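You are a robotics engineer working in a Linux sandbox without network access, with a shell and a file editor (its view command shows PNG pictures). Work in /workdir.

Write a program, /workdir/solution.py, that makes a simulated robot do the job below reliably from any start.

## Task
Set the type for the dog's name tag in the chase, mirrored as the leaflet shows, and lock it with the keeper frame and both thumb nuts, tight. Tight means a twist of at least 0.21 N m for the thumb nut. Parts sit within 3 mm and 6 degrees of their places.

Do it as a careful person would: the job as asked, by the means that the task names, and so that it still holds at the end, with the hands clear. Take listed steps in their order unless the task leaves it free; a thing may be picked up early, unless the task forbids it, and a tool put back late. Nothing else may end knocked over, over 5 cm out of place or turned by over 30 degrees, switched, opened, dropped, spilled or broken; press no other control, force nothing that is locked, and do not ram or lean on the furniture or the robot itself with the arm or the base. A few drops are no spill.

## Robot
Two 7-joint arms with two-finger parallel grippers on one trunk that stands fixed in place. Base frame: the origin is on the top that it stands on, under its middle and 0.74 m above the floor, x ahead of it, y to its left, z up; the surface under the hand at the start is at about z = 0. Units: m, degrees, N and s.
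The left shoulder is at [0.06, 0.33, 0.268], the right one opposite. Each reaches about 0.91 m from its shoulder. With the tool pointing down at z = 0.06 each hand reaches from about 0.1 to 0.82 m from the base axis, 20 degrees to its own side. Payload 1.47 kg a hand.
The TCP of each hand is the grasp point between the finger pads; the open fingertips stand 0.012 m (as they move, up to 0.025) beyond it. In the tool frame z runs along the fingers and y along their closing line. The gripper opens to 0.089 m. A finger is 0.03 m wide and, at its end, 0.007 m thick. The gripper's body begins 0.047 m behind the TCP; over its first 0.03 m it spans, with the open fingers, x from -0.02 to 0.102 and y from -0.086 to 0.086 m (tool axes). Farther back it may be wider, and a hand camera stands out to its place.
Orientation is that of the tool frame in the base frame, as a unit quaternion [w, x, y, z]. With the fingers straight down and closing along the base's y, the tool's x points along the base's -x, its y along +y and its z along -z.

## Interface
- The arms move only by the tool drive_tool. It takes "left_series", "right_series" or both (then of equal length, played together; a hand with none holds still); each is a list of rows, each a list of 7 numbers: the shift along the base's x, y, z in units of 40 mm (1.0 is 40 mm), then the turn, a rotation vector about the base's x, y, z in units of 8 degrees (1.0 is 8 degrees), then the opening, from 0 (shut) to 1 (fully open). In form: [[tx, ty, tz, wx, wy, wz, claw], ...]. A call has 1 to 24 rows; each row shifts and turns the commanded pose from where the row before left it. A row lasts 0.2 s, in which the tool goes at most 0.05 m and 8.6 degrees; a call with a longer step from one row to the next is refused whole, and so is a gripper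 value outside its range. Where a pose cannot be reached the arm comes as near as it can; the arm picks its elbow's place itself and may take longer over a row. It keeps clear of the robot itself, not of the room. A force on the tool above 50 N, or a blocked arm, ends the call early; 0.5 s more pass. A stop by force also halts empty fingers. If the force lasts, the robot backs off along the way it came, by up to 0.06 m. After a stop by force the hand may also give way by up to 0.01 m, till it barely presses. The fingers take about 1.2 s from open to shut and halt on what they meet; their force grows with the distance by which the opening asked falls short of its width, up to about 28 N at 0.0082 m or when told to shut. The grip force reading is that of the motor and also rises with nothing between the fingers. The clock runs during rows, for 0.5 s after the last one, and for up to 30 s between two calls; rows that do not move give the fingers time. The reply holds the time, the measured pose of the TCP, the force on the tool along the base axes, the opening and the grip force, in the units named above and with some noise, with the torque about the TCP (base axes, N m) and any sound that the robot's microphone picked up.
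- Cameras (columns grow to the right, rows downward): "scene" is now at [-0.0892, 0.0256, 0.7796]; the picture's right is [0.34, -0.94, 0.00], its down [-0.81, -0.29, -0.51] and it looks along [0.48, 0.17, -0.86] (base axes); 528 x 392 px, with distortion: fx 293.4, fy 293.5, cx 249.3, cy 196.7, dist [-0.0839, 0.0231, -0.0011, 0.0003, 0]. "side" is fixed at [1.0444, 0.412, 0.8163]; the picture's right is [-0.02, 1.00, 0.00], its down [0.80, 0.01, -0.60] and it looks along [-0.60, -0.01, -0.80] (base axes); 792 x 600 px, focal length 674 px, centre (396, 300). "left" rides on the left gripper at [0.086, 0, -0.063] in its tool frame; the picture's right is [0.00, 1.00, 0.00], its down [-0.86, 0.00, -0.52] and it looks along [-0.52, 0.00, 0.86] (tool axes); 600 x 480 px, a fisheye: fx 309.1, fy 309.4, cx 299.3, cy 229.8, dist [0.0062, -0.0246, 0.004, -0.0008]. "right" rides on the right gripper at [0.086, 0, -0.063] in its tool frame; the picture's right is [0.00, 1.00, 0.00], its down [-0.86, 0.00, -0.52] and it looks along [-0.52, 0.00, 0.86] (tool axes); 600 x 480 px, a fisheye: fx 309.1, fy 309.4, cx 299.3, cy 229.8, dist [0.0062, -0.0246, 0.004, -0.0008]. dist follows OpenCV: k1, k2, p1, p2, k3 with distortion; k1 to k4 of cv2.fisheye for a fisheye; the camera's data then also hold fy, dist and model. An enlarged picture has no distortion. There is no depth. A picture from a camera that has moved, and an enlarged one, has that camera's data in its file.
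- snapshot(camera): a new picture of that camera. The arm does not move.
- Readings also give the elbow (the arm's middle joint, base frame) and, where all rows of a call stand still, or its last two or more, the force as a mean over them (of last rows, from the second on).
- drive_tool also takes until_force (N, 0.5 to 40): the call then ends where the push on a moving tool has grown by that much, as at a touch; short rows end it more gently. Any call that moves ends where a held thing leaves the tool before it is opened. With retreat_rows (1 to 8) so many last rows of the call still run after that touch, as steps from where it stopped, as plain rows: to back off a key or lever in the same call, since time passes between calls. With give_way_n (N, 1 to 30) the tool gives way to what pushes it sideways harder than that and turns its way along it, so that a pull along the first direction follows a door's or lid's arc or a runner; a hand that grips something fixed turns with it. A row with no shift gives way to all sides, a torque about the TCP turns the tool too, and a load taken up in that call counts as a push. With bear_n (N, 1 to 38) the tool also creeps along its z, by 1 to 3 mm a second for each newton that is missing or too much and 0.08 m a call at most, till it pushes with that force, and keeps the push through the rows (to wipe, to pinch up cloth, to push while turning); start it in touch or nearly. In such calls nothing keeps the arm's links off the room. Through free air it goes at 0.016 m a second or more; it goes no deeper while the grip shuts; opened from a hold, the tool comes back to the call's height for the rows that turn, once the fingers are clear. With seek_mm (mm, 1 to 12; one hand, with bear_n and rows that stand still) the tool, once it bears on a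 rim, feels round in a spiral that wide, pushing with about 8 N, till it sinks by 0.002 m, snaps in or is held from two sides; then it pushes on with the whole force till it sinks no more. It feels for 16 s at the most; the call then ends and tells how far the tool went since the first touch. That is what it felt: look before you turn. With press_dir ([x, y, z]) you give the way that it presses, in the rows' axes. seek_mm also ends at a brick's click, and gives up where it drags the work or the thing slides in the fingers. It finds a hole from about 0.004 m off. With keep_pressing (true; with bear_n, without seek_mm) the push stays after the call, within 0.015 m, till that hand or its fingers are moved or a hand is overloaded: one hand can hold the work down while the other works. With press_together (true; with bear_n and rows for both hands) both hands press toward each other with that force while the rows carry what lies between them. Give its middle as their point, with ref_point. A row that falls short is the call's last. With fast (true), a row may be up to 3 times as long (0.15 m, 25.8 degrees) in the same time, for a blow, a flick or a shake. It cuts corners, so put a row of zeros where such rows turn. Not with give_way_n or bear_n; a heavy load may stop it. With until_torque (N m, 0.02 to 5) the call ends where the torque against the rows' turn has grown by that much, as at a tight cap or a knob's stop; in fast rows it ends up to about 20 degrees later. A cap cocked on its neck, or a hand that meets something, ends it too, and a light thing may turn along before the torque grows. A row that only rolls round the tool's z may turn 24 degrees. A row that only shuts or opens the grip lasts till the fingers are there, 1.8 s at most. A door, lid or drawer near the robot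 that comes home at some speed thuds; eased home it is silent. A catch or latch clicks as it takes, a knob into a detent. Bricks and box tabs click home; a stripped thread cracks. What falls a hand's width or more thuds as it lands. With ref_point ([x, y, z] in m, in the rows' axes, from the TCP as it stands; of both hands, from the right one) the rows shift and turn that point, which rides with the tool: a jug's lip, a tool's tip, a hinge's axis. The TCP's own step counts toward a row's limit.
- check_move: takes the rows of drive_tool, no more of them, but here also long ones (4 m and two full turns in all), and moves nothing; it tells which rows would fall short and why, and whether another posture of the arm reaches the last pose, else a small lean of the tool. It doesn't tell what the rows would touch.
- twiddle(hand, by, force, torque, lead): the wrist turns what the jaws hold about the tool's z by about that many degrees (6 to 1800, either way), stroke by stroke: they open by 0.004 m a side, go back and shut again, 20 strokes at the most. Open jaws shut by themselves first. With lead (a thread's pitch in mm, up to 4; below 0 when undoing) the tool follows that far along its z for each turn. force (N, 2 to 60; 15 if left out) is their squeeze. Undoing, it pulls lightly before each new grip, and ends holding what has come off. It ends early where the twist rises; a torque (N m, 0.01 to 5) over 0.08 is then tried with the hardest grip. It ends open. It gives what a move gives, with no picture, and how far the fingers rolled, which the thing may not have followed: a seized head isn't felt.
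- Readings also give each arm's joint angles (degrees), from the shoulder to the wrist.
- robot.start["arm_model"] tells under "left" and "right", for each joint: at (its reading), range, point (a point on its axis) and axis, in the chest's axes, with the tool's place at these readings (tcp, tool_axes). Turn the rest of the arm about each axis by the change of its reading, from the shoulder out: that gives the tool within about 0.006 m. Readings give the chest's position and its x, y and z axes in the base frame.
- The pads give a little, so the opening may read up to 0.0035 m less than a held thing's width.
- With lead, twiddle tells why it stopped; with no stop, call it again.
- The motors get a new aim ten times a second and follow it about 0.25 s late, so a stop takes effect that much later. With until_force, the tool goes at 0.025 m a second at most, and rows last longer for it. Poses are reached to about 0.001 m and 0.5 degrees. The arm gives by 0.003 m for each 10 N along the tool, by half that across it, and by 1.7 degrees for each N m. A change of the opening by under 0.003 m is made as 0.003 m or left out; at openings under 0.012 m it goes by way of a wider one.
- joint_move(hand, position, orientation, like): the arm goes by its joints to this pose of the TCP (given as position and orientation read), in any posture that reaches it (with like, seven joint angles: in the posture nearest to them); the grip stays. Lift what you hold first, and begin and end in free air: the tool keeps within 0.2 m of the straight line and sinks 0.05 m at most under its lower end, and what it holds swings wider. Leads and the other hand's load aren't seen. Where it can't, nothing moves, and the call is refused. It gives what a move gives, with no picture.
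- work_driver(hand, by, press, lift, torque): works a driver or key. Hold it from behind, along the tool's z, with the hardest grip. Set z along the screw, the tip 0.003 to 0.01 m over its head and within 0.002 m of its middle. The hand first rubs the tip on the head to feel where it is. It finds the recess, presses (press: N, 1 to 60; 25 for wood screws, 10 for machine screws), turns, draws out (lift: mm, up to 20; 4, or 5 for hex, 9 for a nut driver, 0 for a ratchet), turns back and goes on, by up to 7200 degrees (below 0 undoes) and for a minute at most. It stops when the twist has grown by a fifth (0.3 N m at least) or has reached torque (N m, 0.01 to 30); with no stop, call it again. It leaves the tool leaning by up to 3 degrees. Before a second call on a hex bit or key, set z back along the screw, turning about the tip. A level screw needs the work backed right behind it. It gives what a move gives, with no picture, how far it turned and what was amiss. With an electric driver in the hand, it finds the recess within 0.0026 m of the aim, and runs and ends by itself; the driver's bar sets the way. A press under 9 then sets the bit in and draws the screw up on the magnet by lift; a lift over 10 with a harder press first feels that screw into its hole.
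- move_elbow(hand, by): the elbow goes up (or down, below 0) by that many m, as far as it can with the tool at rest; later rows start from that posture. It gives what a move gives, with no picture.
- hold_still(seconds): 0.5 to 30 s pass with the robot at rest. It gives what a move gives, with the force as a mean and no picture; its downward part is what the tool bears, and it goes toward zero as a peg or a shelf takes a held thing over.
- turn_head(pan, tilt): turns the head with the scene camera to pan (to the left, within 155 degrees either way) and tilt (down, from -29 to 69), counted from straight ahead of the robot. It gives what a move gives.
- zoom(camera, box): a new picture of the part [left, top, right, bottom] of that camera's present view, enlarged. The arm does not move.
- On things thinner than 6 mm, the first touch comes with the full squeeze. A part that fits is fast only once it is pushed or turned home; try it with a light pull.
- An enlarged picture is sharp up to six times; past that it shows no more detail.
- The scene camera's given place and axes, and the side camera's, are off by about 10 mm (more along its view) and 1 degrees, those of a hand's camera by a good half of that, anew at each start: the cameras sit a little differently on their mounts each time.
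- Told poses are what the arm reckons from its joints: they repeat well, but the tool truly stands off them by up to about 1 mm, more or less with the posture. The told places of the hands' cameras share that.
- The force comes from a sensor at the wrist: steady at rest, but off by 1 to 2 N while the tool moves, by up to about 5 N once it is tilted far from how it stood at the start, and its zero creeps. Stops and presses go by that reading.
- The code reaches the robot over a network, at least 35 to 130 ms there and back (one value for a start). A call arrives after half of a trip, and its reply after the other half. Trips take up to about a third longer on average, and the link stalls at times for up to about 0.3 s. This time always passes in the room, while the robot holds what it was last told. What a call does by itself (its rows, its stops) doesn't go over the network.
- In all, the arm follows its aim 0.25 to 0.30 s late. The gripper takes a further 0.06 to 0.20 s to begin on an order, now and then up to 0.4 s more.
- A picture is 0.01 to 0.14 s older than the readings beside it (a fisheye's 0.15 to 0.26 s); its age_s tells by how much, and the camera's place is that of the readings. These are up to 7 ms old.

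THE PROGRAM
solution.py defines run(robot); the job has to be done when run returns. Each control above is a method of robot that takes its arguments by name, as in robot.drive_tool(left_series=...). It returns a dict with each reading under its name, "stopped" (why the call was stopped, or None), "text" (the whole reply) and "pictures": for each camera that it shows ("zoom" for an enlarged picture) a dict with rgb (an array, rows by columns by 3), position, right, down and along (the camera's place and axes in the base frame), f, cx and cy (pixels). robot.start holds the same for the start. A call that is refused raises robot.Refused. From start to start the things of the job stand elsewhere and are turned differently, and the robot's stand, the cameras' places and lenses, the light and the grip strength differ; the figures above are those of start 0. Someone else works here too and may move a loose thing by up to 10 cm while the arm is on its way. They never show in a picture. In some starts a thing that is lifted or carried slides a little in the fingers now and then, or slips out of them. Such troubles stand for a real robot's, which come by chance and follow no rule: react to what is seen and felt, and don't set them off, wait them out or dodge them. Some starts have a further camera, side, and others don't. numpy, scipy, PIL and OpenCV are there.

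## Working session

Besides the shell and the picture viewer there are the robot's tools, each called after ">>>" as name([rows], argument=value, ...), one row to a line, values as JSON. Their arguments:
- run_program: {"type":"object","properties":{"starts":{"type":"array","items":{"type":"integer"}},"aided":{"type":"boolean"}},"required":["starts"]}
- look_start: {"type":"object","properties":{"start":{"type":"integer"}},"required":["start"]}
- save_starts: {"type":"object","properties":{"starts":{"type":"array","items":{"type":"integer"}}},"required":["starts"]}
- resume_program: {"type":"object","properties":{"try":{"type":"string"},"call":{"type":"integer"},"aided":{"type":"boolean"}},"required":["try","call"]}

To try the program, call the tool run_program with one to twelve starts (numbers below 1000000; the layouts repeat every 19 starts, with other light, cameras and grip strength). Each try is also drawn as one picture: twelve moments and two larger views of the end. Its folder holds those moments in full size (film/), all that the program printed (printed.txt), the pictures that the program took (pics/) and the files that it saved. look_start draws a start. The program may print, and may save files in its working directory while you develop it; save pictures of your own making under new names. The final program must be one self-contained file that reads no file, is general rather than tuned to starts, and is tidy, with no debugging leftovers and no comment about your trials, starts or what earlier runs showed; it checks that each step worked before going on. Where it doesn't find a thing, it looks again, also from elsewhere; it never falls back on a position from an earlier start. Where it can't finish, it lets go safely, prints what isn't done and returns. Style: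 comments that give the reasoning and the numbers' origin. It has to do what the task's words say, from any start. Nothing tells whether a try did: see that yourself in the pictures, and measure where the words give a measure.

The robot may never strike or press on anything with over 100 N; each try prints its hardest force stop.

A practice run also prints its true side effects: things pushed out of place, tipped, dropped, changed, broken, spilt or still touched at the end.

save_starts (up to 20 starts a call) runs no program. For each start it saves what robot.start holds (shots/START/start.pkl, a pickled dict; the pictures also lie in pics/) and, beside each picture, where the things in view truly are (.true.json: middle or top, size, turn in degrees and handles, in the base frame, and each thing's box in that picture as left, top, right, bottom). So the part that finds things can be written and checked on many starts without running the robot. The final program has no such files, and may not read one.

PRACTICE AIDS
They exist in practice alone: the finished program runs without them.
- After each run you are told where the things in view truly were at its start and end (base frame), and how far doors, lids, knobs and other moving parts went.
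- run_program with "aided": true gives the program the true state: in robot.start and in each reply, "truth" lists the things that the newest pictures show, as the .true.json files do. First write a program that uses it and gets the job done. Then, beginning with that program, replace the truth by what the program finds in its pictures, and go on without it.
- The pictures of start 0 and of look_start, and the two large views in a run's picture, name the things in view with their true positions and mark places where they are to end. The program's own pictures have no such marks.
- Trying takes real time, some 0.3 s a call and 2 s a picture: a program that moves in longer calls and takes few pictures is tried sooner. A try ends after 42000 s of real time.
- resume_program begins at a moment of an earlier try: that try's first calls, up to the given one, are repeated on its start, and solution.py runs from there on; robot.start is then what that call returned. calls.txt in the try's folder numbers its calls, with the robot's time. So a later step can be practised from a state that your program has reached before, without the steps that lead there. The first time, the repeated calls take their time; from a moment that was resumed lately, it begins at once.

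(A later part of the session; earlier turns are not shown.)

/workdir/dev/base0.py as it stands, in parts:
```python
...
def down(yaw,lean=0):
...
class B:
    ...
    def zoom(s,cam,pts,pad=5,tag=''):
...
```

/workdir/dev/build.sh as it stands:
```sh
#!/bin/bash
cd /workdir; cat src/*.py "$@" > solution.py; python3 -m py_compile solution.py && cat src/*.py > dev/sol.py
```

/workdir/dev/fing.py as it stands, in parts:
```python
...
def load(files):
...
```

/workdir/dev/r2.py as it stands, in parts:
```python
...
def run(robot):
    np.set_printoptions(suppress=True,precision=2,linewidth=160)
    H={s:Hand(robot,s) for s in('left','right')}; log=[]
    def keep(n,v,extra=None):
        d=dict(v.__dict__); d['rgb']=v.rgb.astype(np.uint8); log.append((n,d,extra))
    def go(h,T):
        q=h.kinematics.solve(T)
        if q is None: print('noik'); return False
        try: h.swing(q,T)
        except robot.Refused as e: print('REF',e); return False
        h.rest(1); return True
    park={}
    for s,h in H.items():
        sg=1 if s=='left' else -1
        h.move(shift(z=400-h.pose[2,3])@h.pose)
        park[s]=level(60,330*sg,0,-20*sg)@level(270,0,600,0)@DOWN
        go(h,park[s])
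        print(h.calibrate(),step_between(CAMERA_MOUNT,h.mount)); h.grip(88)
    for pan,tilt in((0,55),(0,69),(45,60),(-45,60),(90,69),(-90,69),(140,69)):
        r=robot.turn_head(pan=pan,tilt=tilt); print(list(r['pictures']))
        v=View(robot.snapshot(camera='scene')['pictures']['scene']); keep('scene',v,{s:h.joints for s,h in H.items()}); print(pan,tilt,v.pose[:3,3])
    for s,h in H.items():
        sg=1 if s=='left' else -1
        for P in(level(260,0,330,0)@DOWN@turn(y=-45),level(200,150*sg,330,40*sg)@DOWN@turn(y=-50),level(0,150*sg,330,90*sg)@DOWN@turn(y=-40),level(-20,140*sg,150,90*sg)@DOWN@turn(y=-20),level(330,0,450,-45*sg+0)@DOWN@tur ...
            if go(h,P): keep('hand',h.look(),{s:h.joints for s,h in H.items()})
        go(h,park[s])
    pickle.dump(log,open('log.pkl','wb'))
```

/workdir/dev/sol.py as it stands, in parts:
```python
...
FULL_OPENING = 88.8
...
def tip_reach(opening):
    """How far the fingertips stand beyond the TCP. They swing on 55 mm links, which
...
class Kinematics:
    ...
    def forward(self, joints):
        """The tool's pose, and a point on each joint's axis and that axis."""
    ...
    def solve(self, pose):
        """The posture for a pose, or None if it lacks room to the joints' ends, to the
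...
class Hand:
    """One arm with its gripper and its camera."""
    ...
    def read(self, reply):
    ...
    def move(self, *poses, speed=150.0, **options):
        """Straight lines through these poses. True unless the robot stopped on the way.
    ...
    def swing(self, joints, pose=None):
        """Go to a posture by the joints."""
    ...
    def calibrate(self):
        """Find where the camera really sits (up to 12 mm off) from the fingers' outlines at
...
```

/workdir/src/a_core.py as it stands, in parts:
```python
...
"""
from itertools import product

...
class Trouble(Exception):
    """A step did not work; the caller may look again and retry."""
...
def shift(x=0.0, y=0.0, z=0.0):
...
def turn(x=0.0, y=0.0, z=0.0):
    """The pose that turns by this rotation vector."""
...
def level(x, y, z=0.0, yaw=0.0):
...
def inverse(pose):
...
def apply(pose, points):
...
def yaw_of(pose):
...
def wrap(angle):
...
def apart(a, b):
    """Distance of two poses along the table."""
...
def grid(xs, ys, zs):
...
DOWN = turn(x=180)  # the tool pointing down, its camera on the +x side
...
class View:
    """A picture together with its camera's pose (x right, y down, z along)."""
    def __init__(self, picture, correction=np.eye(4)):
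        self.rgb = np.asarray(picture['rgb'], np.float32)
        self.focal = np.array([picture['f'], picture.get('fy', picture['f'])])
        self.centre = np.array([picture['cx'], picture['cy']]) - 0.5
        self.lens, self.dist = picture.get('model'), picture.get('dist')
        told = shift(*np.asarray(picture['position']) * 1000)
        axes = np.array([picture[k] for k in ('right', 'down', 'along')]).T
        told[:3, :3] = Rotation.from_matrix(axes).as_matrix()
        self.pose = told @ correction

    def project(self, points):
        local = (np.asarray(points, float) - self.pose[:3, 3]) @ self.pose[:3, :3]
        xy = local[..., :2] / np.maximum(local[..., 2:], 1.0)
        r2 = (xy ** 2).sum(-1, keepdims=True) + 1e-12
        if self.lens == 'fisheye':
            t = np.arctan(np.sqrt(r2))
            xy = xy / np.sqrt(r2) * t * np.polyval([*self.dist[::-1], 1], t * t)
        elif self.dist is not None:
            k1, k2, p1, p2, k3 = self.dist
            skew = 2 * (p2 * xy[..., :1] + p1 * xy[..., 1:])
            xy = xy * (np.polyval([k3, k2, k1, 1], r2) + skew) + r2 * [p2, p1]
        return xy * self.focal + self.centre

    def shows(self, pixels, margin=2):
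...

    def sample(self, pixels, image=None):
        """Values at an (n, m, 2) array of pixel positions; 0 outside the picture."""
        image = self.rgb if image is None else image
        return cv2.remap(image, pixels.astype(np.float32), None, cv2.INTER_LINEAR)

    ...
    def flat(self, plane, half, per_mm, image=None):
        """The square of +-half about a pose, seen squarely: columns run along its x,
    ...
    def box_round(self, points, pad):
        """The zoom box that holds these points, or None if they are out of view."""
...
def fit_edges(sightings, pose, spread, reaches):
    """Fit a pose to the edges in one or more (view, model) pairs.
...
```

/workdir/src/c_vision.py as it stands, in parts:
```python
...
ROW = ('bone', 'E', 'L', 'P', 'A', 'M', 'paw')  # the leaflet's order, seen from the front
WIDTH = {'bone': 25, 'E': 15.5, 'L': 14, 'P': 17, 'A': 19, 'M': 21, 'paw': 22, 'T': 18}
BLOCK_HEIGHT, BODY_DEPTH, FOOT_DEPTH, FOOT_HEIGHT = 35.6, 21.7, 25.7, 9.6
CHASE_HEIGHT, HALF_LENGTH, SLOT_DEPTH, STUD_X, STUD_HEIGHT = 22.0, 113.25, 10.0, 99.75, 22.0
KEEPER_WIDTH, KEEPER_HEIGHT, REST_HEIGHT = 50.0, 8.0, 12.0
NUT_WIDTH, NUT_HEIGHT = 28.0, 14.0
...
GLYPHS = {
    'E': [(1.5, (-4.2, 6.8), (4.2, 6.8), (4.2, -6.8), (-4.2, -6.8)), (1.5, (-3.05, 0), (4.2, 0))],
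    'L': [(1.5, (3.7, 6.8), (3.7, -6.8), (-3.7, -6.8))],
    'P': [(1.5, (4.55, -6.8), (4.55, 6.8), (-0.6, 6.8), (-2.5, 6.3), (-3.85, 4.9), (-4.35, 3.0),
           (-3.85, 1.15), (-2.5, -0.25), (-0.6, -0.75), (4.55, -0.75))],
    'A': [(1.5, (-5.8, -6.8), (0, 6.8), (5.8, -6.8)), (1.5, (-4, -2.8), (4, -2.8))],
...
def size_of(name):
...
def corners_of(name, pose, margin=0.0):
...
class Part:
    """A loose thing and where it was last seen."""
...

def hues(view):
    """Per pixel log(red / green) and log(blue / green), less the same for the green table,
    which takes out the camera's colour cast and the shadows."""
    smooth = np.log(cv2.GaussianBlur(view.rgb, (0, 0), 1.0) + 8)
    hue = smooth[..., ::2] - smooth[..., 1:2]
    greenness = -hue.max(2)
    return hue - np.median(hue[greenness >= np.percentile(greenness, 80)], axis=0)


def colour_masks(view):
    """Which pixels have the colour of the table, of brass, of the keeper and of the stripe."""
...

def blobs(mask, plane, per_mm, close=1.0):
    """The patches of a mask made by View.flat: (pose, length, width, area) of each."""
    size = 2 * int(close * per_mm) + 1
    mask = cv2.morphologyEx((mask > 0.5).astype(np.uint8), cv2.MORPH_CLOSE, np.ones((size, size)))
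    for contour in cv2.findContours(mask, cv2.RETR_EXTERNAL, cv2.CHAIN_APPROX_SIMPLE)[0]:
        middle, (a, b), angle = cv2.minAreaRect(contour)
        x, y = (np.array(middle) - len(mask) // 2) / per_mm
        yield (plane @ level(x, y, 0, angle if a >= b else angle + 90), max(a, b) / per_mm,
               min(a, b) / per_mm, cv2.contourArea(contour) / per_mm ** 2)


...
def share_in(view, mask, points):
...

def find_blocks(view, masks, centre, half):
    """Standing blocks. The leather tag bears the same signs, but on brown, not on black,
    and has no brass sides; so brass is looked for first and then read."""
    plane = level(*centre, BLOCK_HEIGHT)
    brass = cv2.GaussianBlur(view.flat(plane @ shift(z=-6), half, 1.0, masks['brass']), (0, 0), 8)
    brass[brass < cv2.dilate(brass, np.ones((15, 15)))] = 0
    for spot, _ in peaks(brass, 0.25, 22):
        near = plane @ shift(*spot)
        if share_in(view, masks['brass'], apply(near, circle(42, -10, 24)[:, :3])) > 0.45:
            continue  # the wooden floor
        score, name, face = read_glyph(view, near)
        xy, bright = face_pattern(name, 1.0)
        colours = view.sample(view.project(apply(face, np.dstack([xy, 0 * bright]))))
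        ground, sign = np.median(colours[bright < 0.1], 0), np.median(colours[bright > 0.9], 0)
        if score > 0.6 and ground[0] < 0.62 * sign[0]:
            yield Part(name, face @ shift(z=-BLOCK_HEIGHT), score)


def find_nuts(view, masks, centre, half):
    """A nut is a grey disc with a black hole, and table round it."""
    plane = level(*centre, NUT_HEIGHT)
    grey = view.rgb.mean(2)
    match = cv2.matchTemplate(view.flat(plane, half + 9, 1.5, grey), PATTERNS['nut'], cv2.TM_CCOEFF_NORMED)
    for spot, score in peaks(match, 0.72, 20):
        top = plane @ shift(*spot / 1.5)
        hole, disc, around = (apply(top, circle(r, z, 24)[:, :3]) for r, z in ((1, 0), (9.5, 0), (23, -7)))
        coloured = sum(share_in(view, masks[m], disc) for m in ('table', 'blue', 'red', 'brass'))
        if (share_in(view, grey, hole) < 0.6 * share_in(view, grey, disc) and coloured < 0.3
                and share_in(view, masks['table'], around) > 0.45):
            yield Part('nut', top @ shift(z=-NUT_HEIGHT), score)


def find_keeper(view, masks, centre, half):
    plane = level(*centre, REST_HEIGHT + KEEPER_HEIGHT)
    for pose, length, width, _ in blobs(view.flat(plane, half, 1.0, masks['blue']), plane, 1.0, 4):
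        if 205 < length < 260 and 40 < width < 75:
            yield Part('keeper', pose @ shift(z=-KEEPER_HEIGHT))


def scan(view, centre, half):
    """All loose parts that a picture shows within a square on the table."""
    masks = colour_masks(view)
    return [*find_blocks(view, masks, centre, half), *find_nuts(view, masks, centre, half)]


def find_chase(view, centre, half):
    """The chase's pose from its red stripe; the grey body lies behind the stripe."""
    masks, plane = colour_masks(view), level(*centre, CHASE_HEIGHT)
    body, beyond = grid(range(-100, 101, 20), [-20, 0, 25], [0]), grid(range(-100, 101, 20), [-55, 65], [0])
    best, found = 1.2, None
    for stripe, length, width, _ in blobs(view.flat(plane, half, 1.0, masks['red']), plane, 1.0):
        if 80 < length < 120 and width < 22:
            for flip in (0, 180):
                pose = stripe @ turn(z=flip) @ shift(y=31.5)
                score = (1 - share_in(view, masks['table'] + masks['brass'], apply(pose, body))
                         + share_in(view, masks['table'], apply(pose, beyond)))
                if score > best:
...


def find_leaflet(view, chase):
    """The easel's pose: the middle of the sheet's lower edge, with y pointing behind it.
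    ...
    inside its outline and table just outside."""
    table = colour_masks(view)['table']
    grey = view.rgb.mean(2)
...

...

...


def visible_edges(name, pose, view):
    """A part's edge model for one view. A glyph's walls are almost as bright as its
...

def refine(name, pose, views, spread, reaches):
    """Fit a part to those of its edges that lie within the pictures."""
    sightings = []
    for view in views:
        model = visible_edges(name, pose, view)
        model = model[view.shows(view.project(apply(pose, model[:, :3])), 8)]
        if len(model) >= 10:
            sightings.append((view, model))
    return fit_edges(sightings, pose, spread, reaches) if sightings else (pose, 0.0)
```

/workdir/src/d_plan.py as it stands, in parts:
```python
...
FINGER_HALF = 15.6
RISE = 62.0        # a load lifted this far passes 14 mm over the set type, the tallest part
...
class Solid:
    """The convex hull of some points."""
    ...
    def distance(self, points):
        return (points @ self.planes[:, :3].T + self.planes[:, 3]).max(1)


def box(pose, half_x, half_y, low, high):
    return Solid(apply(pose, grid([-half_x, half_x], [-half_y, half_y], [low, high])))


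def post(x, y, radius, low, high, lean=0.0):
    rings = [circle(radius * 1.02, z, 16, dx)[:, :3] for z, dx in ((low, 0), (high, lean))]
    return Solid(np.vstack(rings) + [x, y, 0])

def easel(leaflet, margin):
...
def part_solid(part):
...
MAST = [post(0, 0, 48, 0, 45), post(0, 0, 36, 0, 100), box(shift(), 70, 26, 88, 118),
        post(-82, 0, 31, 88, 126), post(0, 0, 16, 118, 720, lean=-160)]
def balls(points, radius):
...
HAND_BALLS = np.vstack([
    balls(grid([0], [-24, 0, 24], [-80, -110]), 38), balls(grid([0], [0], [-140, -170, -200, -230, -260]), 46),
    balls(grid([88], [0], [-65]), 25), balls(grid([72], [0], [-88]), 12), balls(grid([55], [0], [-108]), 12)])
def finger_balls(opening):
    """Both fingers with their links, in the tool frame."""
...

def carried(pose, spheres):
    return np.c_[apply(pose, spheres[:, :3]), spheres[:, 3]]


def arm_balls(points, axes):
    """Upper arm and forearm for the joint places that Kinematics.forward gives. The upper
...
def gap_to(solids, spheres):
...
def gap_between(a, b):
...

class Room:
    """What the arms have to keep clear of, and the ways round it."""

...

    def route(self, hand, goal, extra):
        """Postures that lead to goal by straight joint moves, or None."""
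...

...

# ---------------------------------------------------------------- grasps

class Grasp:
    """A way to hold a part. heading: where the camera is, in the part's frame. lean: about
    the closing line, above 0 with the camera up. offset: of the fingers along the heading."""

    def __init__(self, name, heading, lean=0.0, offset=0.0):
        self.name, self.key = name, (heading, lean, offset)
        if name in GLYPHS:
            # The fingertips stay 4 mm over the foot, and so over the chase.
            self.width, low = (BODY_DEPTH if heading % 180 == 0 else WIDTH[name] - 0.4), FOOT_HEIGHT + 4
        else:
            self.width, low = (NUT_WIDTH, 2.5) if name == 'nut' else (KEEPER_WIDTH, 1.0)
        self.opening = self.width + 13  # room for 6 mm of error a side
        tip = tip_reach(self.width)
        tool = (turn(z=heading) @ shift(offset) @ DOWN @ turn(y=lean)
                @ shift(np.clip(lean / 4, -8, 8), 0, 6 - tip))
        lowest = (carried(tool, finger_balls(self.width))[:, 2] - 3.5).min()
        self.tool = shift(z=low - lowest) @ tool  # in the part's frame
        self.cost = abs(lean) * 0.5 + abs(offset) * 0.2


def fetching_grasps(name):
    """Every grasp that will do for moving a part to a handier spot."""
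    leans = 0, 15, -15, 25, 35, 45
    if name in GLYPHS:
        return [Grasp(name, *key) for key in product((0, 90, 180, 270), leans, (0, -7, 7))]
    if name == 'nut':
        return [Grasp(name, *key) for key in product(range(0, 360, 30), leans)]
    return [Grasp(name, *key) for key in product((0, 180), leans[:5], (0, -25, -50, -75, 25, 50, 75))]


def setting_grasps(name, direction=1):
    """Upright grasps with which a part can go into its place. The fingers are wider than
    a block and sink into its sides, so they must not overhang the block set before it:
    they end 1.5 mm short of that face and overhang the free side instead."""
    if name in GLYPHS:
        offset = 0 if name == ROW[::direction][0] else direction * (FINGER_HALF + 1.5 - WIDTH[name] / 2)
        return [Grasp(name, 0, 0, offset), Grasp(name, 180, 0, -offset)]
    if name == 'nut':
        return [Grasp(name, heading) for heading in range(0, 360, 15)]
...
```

View /workdir/dev/v.png

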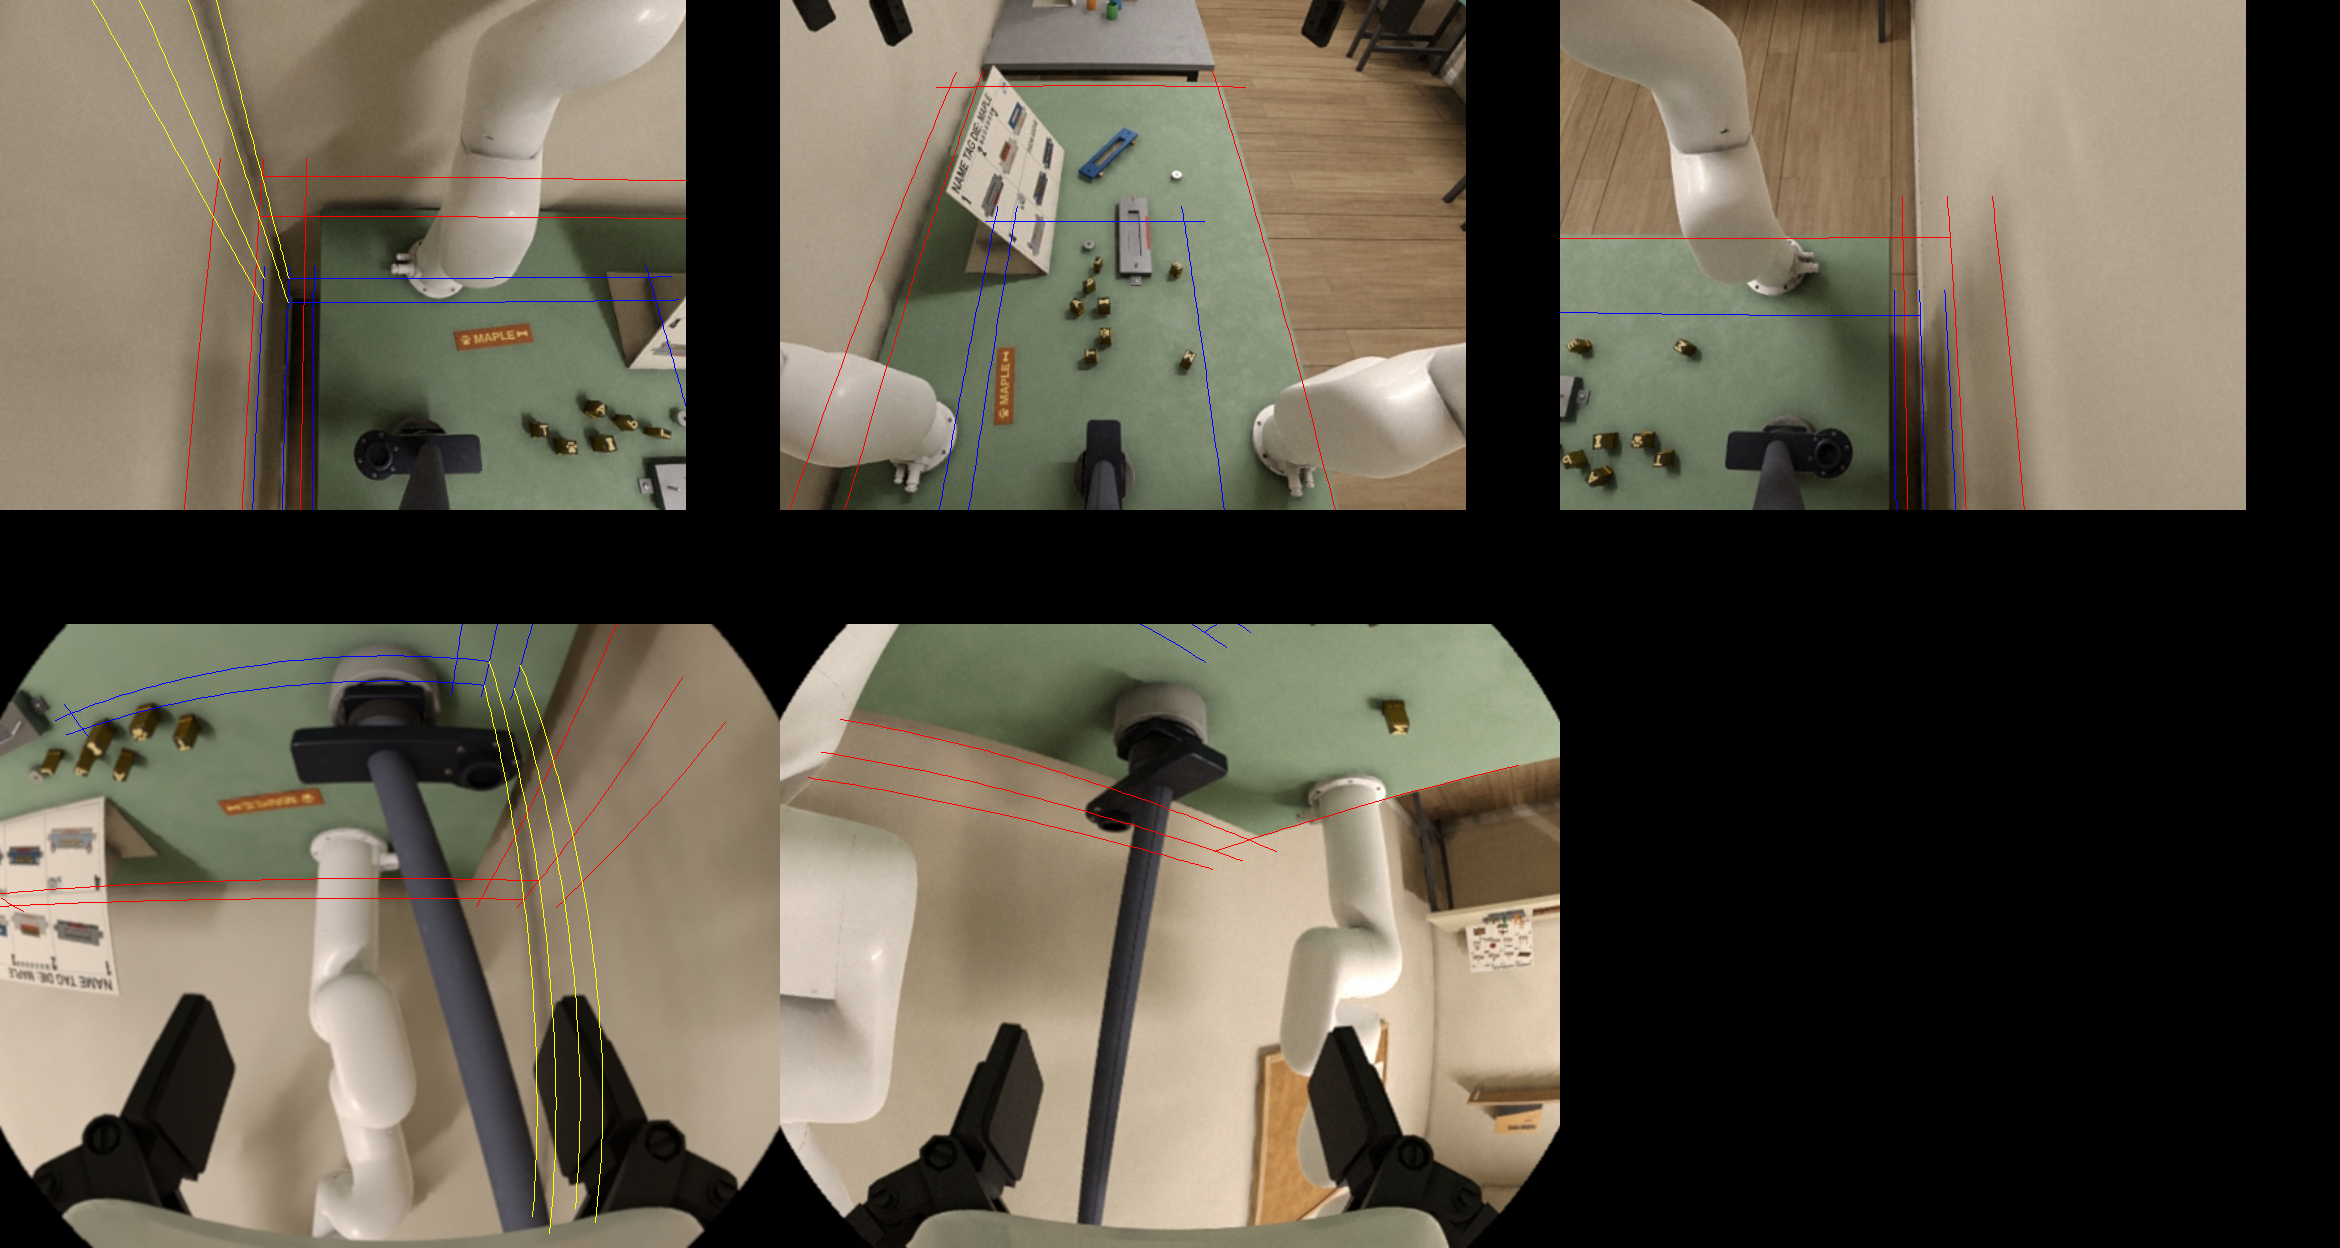

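```bash
cd /workdir
python3 - <<'EOF'
p='src/d_plan.py'; s=open(p).read()
head=s[:s.index("class Room:")]
head=head.replace('''        return (points @ self.planes[:, :3].T + self.planes[:, 3]).max(1)
''','''        return (points @ self.planes[:, :3].T + self.planes[:, 3]).max(1)

    def hides(self, eye, points, margin=1.0):
        """Which points have the solid between them and the eye."""
        outside = points @ self.planes[:, :3].T + self.planes[:, 3] - margin
        slope = (eye - points) @ self.planes[:, :3].T
        cut = -outside / np.where(slope == 0, 1e-9, slope)
        enters, leaves = np.where(slope < 0, cut, 0).max(1), np.where(slope >= 0, cut, 1).min(1)
        return np.maximum(enters, 0) < leaves
''')
head=head.replace('''def carried(pose''','''def finger_solids(tool, opening):
    ways = np.vstack([np.eye(3), -np.eye(3)])[:, None]
    return [Solid(apply(tool, (one[:, :3] + one[:, 3:] * ways).reshape(-1, 3)))
            for one in np.split(finger_balls(opening), 2)]


def load_balls(name, pose):
    """Points along a part's edges."""
    x, y, z = size_of(name)
    return balls(apply(pose, grid(np.linspace(-x / 2, x / 2, int(x / 15) + 2), [-y / 2, 0, y / 2], [0, z])), 0)


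def carried(pose''')
rest='''def approach(tool, rise=RISE):
    """The way to a pose: from a hover along the tool's axis, the last 10 mm straight down."""
    above = shift(z=10) @ tool
    return above @ shift(z=(rise - 10) / tool[2, 2]), above, tool


class Room:
    """The tall things that the arms have to keep clear of, and the ways round them."""

    def __init__(self, hands):
        self.furniture, self.parked, self.other_arm = [], {}, {}
        self.bases = [post(*hand.kinematics.shoulder[:2], radius, 0, high)
                      for hand in hands for radius, high in ((64, 14), (48, 300))]
        for hand in hands:
            # Parked high and close in, an arm hides little from the head's camera.
            x, y, _ = hand.kinematics.shoulder
            self.parked[hand] = hand.kinematics.solve(level(x, y, 0, -20 * np.sign(y)) @ shift(270, 0, 600) @ DOWN)
        for hand, other in zip(hands, hands[::-1]):
            tool, points, axes = other.kinematics.forward(self.parked[other])
            self.other_arm[hand] = np.vstack([arm_balls(points, axes), carried(tool, HAND_BALLS),
                                              carried(tool, finger_balls(FULL_OPENING))])

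    def gap(self, hand, joints, extra, floor=-np.inf):
        """The least gap of an arm in a posture to anything tall; extra holds the balls of
        the fingers and the load, which like the hand must stay above floor."""
        tool, points, axes = hand.kinematics.forward(joints)
        grip, arm = carried(tool, np.vstack([HAND_BALLS, extra])), arm_balls(points, axes)
        whole = np.vstack([grip, arm])
        return min(gap_to(self.bases, grip), gap_between(grip, arm[:6]), gap_to(MAST + self.furniture, whole),
                   gap_between(whole, self.other_arm[hand]), (grip[:, 2] - grip[:, 3]).min() - floor)

    def access(self, hand, tool, fingers, load, solids, rise=RISE):
        """What it costs to take the fingers and their load to a pose and back among some
        low solids; infinite if it can't be done. Tight gaps and a stretched arm cost."""
        hover, above, _ = approach(tool, rise)
        grip = np.vstack([HAND_BALLS, fingers])
        way = [tool, *np.linspace(above, hover, 6)]
        low = min(gap_to(solids, np.vstack([carried(pose, grip) for pose in way])),
                  gap_to(solids, np.vstack([carried(pose, load) for pose in way[2:]])) + 3)
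        on_table = carried(tool, HAND_BALLS)
        if low < 1.5 or (on_table[:, 2] - on_table[:, 3]).min() < 8:
            return np.inf
        ends = [hand.kinematics.solve(pose) for pose in (tool, hover)]
        if ends[0] is None or ends[1] is None or abs(ends[0][6] - ends[1][6]) > 90:
            return np.inf
        tall = min(self.gap(hand, q, np.vstack([fingers, load])) for q in np.linspace(*ends, 4))
        if tall < 6:
            return np.inf
        return (3 * max(8 - low, 0) + 1.5 * max(25 - tall, 0) + max(55 - ends[0][3], 0)
                + max(abs(ends[0][6]) - 155, 0))

'''+s[s.index("    def route("):s.index("# ---------------------------------------------------------------- grasps")]+'''# ---------------------------------------------------------------- grasps

class Grasp:
    """A way to hold a part. heading: where the camera is, in the part's frame. lean: about
    the closing line, above 0 with the camera up. offset: of the fingers along the heading."""

    def __init__(self, name, heading, lean=0.0, offset=0.0):
        self.key = heading, lean, offset
        if name in GLYPHS:
            # The fingertips stay 4 mm over the foot, and so over the chase.
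            self.width, low = (BODY_DEPTH if heading % 180 == 0 else WIDTH[name] - 0.4), FOOT_HEIGHT + 4
        else:
            self.width, low = (NUT_WIDTH, 4.0) if name == 'nut' else (KEEPER_WIDTH, 2.0)
        self.opening = self.width + 11  # leaves a few mm a side, also beside a block's foot
        tip = tip_reach(self.width)
        tool = (turn(z=heading) @ shift(offset) @ DOWN @ turn(y=lean)
                @ shift(np.clip(lean / 4, -8, 8), 0, 6 - tip))
        lowest = (carried(tool, finger_balls(self.width))[:, 2] - 3.5).min()
        self.tool = shift(z=low - lowest) @ tool  # in the part's frame
        self.fingers = np.vstack([finger_balls(self.width), finger_balls(self.opening)])
        self.load = load_balls(name, inverse(self.tool))
        self.cost = abs(lean) * 0.5 + abs(offset) * 0.3


def symmetries(name):
    """The turns that leave a part looking the same."""
    return {'nut': range(0, 360, 20), 'keeper': (0, 180), 'bone': (0, 180)}.get(name, (0,))


def fetching_grasps(name):
    """Every grasp that will do for moving a part to a handier spot."""
    leans = 0, 15, -15, 25, 35, 45
    if name in GLYPHS:
        return [Grasp(name, *key) for key in product((0, 90, 180, 270), leans, (0, -7, 7))]
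    if name == 'nut':
        return [Grasp(name, 0, *key) for key in product(leans, (0, -7, 7))]
    return [Grasp(name, 0, *key) for key in product(leans[:5], (0, -25, -50, -75, 25, 50, 75))]


def setting_grasps(name):
    """Upright grasps with which a part can go into its place. The fingers are wider than
    a block and sink into its sides, so they must not overhang the block set before it:
    they end 1.5 mm short of that face and overhang the free side instead."""
    if name in ROW[1:]:
        offset = FINGER_HALF + 1.5 - WIDTH[name] / 2
        return [Grasp(name, 0, 0, offset), Grasp(name, 180, 0, -offset)]
    return [Grasp(name, 0)]
'''
open(p,'w').write(head+rest)

p='src/c_vision.py'; s=open(p).read()
old=s[s.index("def refine("):]
new='''def refine(name, pose, views, spread, reaches):
    """Fit a part to those of its edges that the pictures show."""
    sightings = []
    for view in views:
        model = visible_edges(name, pose, view)
        points = apply(pose, model[:, :3])
        model = model[view.shows(view.project(points), 8) & view.sees(points)]
        if len(model) >= 10:
            sightings.append((view, model))
    return fit_edges(sightings, pose, spread, reaches) if sightings else (pose, 0.0)
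'''
s=s.replace(old,new); open(p,'w').write(s)
p='src/a_core.py'; s=open(p).read()
s=s.replace('''        self.pose = told @ correction
''','''        self.pose = told @ correction
        self.screens = []  # solids known to stand in the picture
''')
s=s.replace('''    def sample(self''','''    def sees(self, points):
        """Which points no known solid hides."""
        hidden = [solid.hides(self.pose[:3, 3], points) for solid in self.screens]
        return ~np.any([np.zeros(len(points), bool), *hidden], 0)

    def sample(self''')
open(p,'w').write(s)
EOF
cat > src/e_bench.py <<'EOF'


# ---------------------------------------------------------------- the bench

def square(centre, half):
    return grid([-half, 0, half], [-half, 0, half], [0, BLOCK_HEIGHT]) + [*centre, 0]


TILES = grid(range(-60, 1000, 240), range(-720, 721, 240), [0])[:, :2]  # all that the arms reach
TILE_HALF = 145  # neighbouring tiles overlap by more than a block's size


class Head:
    """The scene camera. Its pan axis stands 160 mm behind the mast's foot."""

    def __init__(self, robot):
        self.robot, self.aim, self.whole = robot, None, None

    @staticmethod
    def aim_for(spot):
        """Pan and tilt, in coarse steps so that one turn serves several tiles."""
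        x, y = spot[0] + 160, spot[1]
        return 40 * round(np.degrees(np.arctan2(y, x)) / 40), 69 if np.hypot(x, y) < 550 else 50

    def face(self, spot):
        if self.aim != self.aim_for(spot):
            self.aim = self.aim_for(spot)
            self.robot.turn_head(pan=self.aim[0], tilt=self.aim[1])
            self.whole = View(self.robot.snapshot(camera='scene')['pictures']['scene'])
        return self.whole

    def look(self, points):
        return View(self.robot.zoom(camera='scene', box=self.whole.box_round(points, 2))['pictures']['zoom'])


def merged(parts):
    """Drop each sighting that an earlier one in the list already accounts for. There
    are two nuts; their sightings are one if no farther apart than the head may be off."""
    kept = []
    for part in parts:
        same = 45 if part.name == 'nut' else np.inf
        if all(apart(part.pose, old.pose) > (same if old.name == part.name else 18) for old in kept):
            kept.append(part)
    return kept


class Bench:
    """What is known of the table: the chase, the loose parts and those in their places."""

    def __init__(self, robot, hands, room):
        self.hands, self.room, self.head = hands, room, Head(robot)
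        self.chase, self.leaflet, self.overview = None, None, None
        self.loose, self.seated = [], []

    def named(self, name):
        return [part for part in self.loose if part.name == name]

    def solids(self, but=None):
        """The low things that fingers might meet."""
        fixed = [box(self.chase, HALF_LENGTH, 35, -CHASE_HEIGHT, 0), box(self.chase, 130, 12, -CHASE_HEIGHT, -14)]
        return fixed + [part_solid(part) for part in self.loose + self.placed() if part is not but]

    def placed(self):
        return [Part(part.name, self.chase @ part.pose) for part in self.seated]

    def look(self, hand, points=None, load=None):
        """A hand's picture that knows what stands in its way."""
        view = hand.look(points)
        view.screens = finger_solids(hand.pose, hand.opening) + ([part_solid(load)] if load else [])
        return view

    def tiles(self, camera, spots, half):
        """Enlarged pictures of those squares in which a camera sees some table."""
        whole = None if camera is self.head else camera.look()
        for spot in spots:
            whole = self.head.face(spot) if camera is self.head else whole
            points = grid(np.linspace(-half, half, 9), np.linspace(-half, half, 9), [0]) + [*spot, 0]
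            if whole.shows(whole.project(points)).mean() > 0.3 and share_in(whole, whole.masks['table'], points) > 0.15:
                yield camera.look(square(spot, half)), spot

    def find_fixtures(self):
        """The chase, the leaflet's easel behind it and the wall, with the arms parked."""
        for view, spot in self.tiles(self.head, sorted(TILES, key=lambda t: np.hypot(t[0] - 400, t[1])), 250):
            self.chase = find_chase(view, spot, 250)
            if self.chase is not None:
                break
        else:
            raise Trouble('the chase was not found')
        for behind in (0, 300, -300):
            self.overview = self.head.face(apply(self.chase, [0, behind, 0]))
            self.leaflet = find_leaflet(self.overview, self.chase)
            if self.leaflet is not None:
                break
        else:
            raise Trouble('the leaflet was not found, so the arms cannot keep clear of it')
        # The head may be off by 25 mm. The wall runs 555 mm behind the chase, which is screwed down.
        self.room.furniture = [easel(self.leaflet, 28), box(self.chase @ shift(y=1035), 2000, 500, -800, 2000)]

    def believable(self, view, part):
        """False for the leaflet's drawings of the parts, and for parts that are set."""
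        x, y, _ = apply(inverse(self.chase), part.pose[:3, 3])
        drawn = easel(self.leaflet, 10).hides(view.pose[:3, 3], part.pose[None, :3, 3])[0]
        return not drawn and (abs(x) > HALF_LENGTH or abs(y) > 35)

    def search(self, wanted, near=None):
        """Look over the table from the parked hands, which are the more exact, and then
        from the head, until all the wanted names are known."""
        found = []
        for camera in (*self.hands, self.head):
            order = Head.aim_for if near is None else lambda spot: np.hypot(*(spot - near[:2, 3]))
            for view, spot in self.tiles(camera, sorted(TILES, key=order), TILE_HALF):
                parts = scan(view, spot, TILE_HALF)
                for part in parts:
                    part.score -= 0.1 * (camera is self.head)
                found += [part for part in parts if self.believable(view, part)]
                if near is not None and self.enter(found, wanted):
                    return
            whole = self.overview if camera is self.head else camera.look()
            found += [part for part in find_keeper(whole, (400, 0), 650) if self.believable(whole, part)]
            if self.enter(found, wanted, camera is self.head):
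                return

    def enter(self, found, wanted, anyway=False):
        """Add the best sightings to what is known, if with them nothing wanted is missing."""
        parts = merged(self.loose + sorted(found, key=lambda part: -part.score))
        sure = [part.name for part in parts if part.score > 0.75]
        if anyway or all(sure.count(name) >= wanted.count(name) for name in wanted):
            self.loose = parts
            return True
        return False

    def look_round(self, hand, part):
        """From a hover, find a part and its neighbours afresh: any may have been moved.
        Gives the close picture of the part."""
        view, spot = self.look(hand), part.pose[:2, 3]
        found = [p for p in (*scan(view, spot, 140), *find_keeper(view, spot, 260)) if self.believable(view, p)]
        same = sorted((p for p in found if p.name == part.name), key=lambda p: apart(p.pose, part.pose))
        self.loose.remove(part)
        self.loose = merged(sorted(found, key=lambda p: -p.score) + self.loose)
        if not same or same[0] not in self.loose:
            raise Trouble(f'the {part.name} is not where it was seen')
        self.loose[self.loose.index(same[0])] = part
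        turns = [same[0].pose @ turn(z=angle) for angle in symmetries(part.name)]
        pose = min(turns, key=lambda p: abs(wrap(yaw_of(p) - yaw_of(part.pose))))
        if part.name == 'keeper':
            pose, share = refine('keeper', pose, [view], [5, 5, 8, 0, 0, 3], [5, 3, 1.5, 0.7])
        else:
            view = self.look(hand, corners_of(part.name, pose, 4))
            pose, share = refine(part.name, pose, [view], [2, 2, 0, 0, 0, 5 * (part.name != 'nut')], [1.2, 0.8, 0.5])
        part.pose = pose
        if share < 0.5:
            raise Trouble(f'the {part.name} is not seen clearly')
        return view

    def measure_chase(self, hand, load=None, rough=False):
        """The chase as this hand sees it from where it is. The arm's reckoning is off by
        up to 1 mm, differently in each posture, so this is done anew for each part."""
        view = self.look(hand, load=load)
        view.screens += [part_solid(part) for part in self.loose + self.placed()]
        reaches = [6, 4, 2, 1, 0.6] if rough else [2.5, 1.2, 0.6]
        pose, share = refine('chase', self.chase, [view], [5, 5, 2, 0.3, 0.3, 2], reaches)
        if share < 0.6:
            raise Trouble('the chase is not seen clearly')
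        return pose
EOF
python3 - <<'EOF'
p='/workdir/src/c_vision.py'; s=open(p).read()
s=s.replace("def find_keeper(view, masks, centre, half):","def find_keeper(view, centre, half):").replace("view.flat(plane, half, 1.0, masks['blue'])","view.flat(plane, half, 1.0, view.masks['blue'])")
s=s.replace("def find_blocks(view, masks, centre, half):","def find_blocks(view, centre, half):").replace("def find_nuts(view, masks, centre, half):","def find_nuts(view, centre, half):")
s=s.replace("    plane = level(*centre, BLOCK_HEIGHT)\n","    masks, plane = view.masks, level(*centre, BLOCK_HEIGHT)\n").replace("    plane = level(*centre, NUT_HEIGHT)\n","    masks, plane = view.masks, level(*centre, NUT_HEIGHT)\n")
s=s.replace("""    masks = colour_masks(view)
    return [*find_blocks(view, masks, centre, half), *find_nuts(view, masks, centre, half)]""","    return [*find_blocks(view, centre, half), *find_nuts(view, centre, half)]")
s=s.replace("masks, plane = colour_masks(view), level","masks, plane = view.masks, level").replace("colour_masks(view)['table']","view.masks['table']")
a=s.index("def hues("); b=s.index("def blobs(")
s=s[:a]+s[b:]; open(p,'w').write(s)
p='/workdir/src/a_core.py'; s=open(p).read()
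s=s.replace("from itertools import product","from functools import cached_property\nfrom itertools import product")
s=s.replace('''    def project(self, points):''','''    @cached_property
    def masks(self):
        """Which pixels have the colour of the table, of brass, of the keeper and of the stripe.
        Hues are log(red / green) and log(blue / green), less the same for the green table,
        which takes out the camera's colour cast and the shadows."""
        smooth = np.log(cv2.GaussianBlur(self.rgb, (0, 0), 1.0) + 8)
        hue = smooth[..., ::2] - smooth[..., 1:2]
        greenness = -hue.max(2)
        hue -= np.median(hue[greenness >= np.percentile(greenness, 85)], axis=0)
        red, blue = hue.transpose(2, 0, 1)
        masks = {'table': (np.abs(red) < 0.13) & (np.abs(blue) < 0.25) & (red + blue < 0.2),
                 'brass': (red > 0.15) & (red < 0.75) & (red - blue > 0.4),
                 'blue': (blue > 0.35) & (blue - red > 0.55),
                 'red': (red > 0.5) & (blue > -0.08)}
        return {name: mask.astype(np.float32) for name, mask in masks.items()}

    def project(self, points):''',1)
open(p,'w').write(s)
EOF
cat > dev/dbg.py <<'EOF'


# ---- development helpers (never in the final file)
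import pickle, time
np.set_printoptions(suppress=True, precision=2, linewidth=200)
LOG = []
def keep(n, v, extra=None):
    d = {k: x for k, x in v.__dict__.items() if k not in ('masks', 'screens')}
    d['rgb'] = cv2.imencode('.jpg', v.rgb.astype(np.uint8), [cv2.IMWRITE_JPEG_QUALITY, 96, cv2.IMWRITE_JPEG_SAMPLING_FACTOR, cv2.IMWRITE_JPEG_SAMPLING_FACTOR_444])[1]
    d['planes'] = [s.planes for s in v.screens]
    LOG.append((n, d, extra))
def dump():
    pickle.dump(LOG, open('log.pkl', 'wb'))
def P(T):
    return '(%.1f %.1f %.1f %.1f)' % (*T[:3, 3], yaw_of(T))
EOF
cat > dev/r3.py <<'EOF'
def run(robot):
    H=[Hand(robot,s) for s in('left','right')]; room=Room(H); b=Bench(robot,H,room)
    for h in H:
        h.move(shift(z=400-h.pose[2,3])@h.pose)
    for h in H:
        h.swing(room.parked[h]); h.rest(1); print(h.calibrate(),end=' '); h.grip(88.8)
    t=time.time()
    try:
        b.find_fixtures(); print(P(b.chase),P(b.leaflet),time.time()-t); keep('overview',b.overview,(b.chase,b.leaflet))
        for cam,n in zip((*H,b.head),('left','right','head')):
            if n!='head': keep('whole'+n,cam.look())
            for v,spot in b.tiles(cam,sorted(TILES,key=Head.aim_for),TILE_HALF): keep(n,v,spot)
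        print(len(LOG),time.time()-t)
    finally: dump()
EOF
cat >> dev/util.py <<'EOF'
def mk(d):
    v=View.__new__(View); v.__dict__.update(d); v.screens=[]
    if v.rgb.ndim<3: v.rgb=cv2.imdecode(v.rgb,1)
    for p in d.get('planes',[]): s=Solid.__new__(Solid); s.planes=p; v.screens.append(s)
    v.rgb=v.rgb.astype(np.float32); return v
def log(name): return pickle.load(open(glob.glob(f'/workdir/runs/{name}*/log.pkl')[-1],'rb'))
def P(T): return '(%.1f %.1f %.1f %.1f)' % (*T[:3, 3], yaw_of(T))
EOF
dev/build.sh dev/dbg.py dev/r3.py
```

```text
(no output)
```

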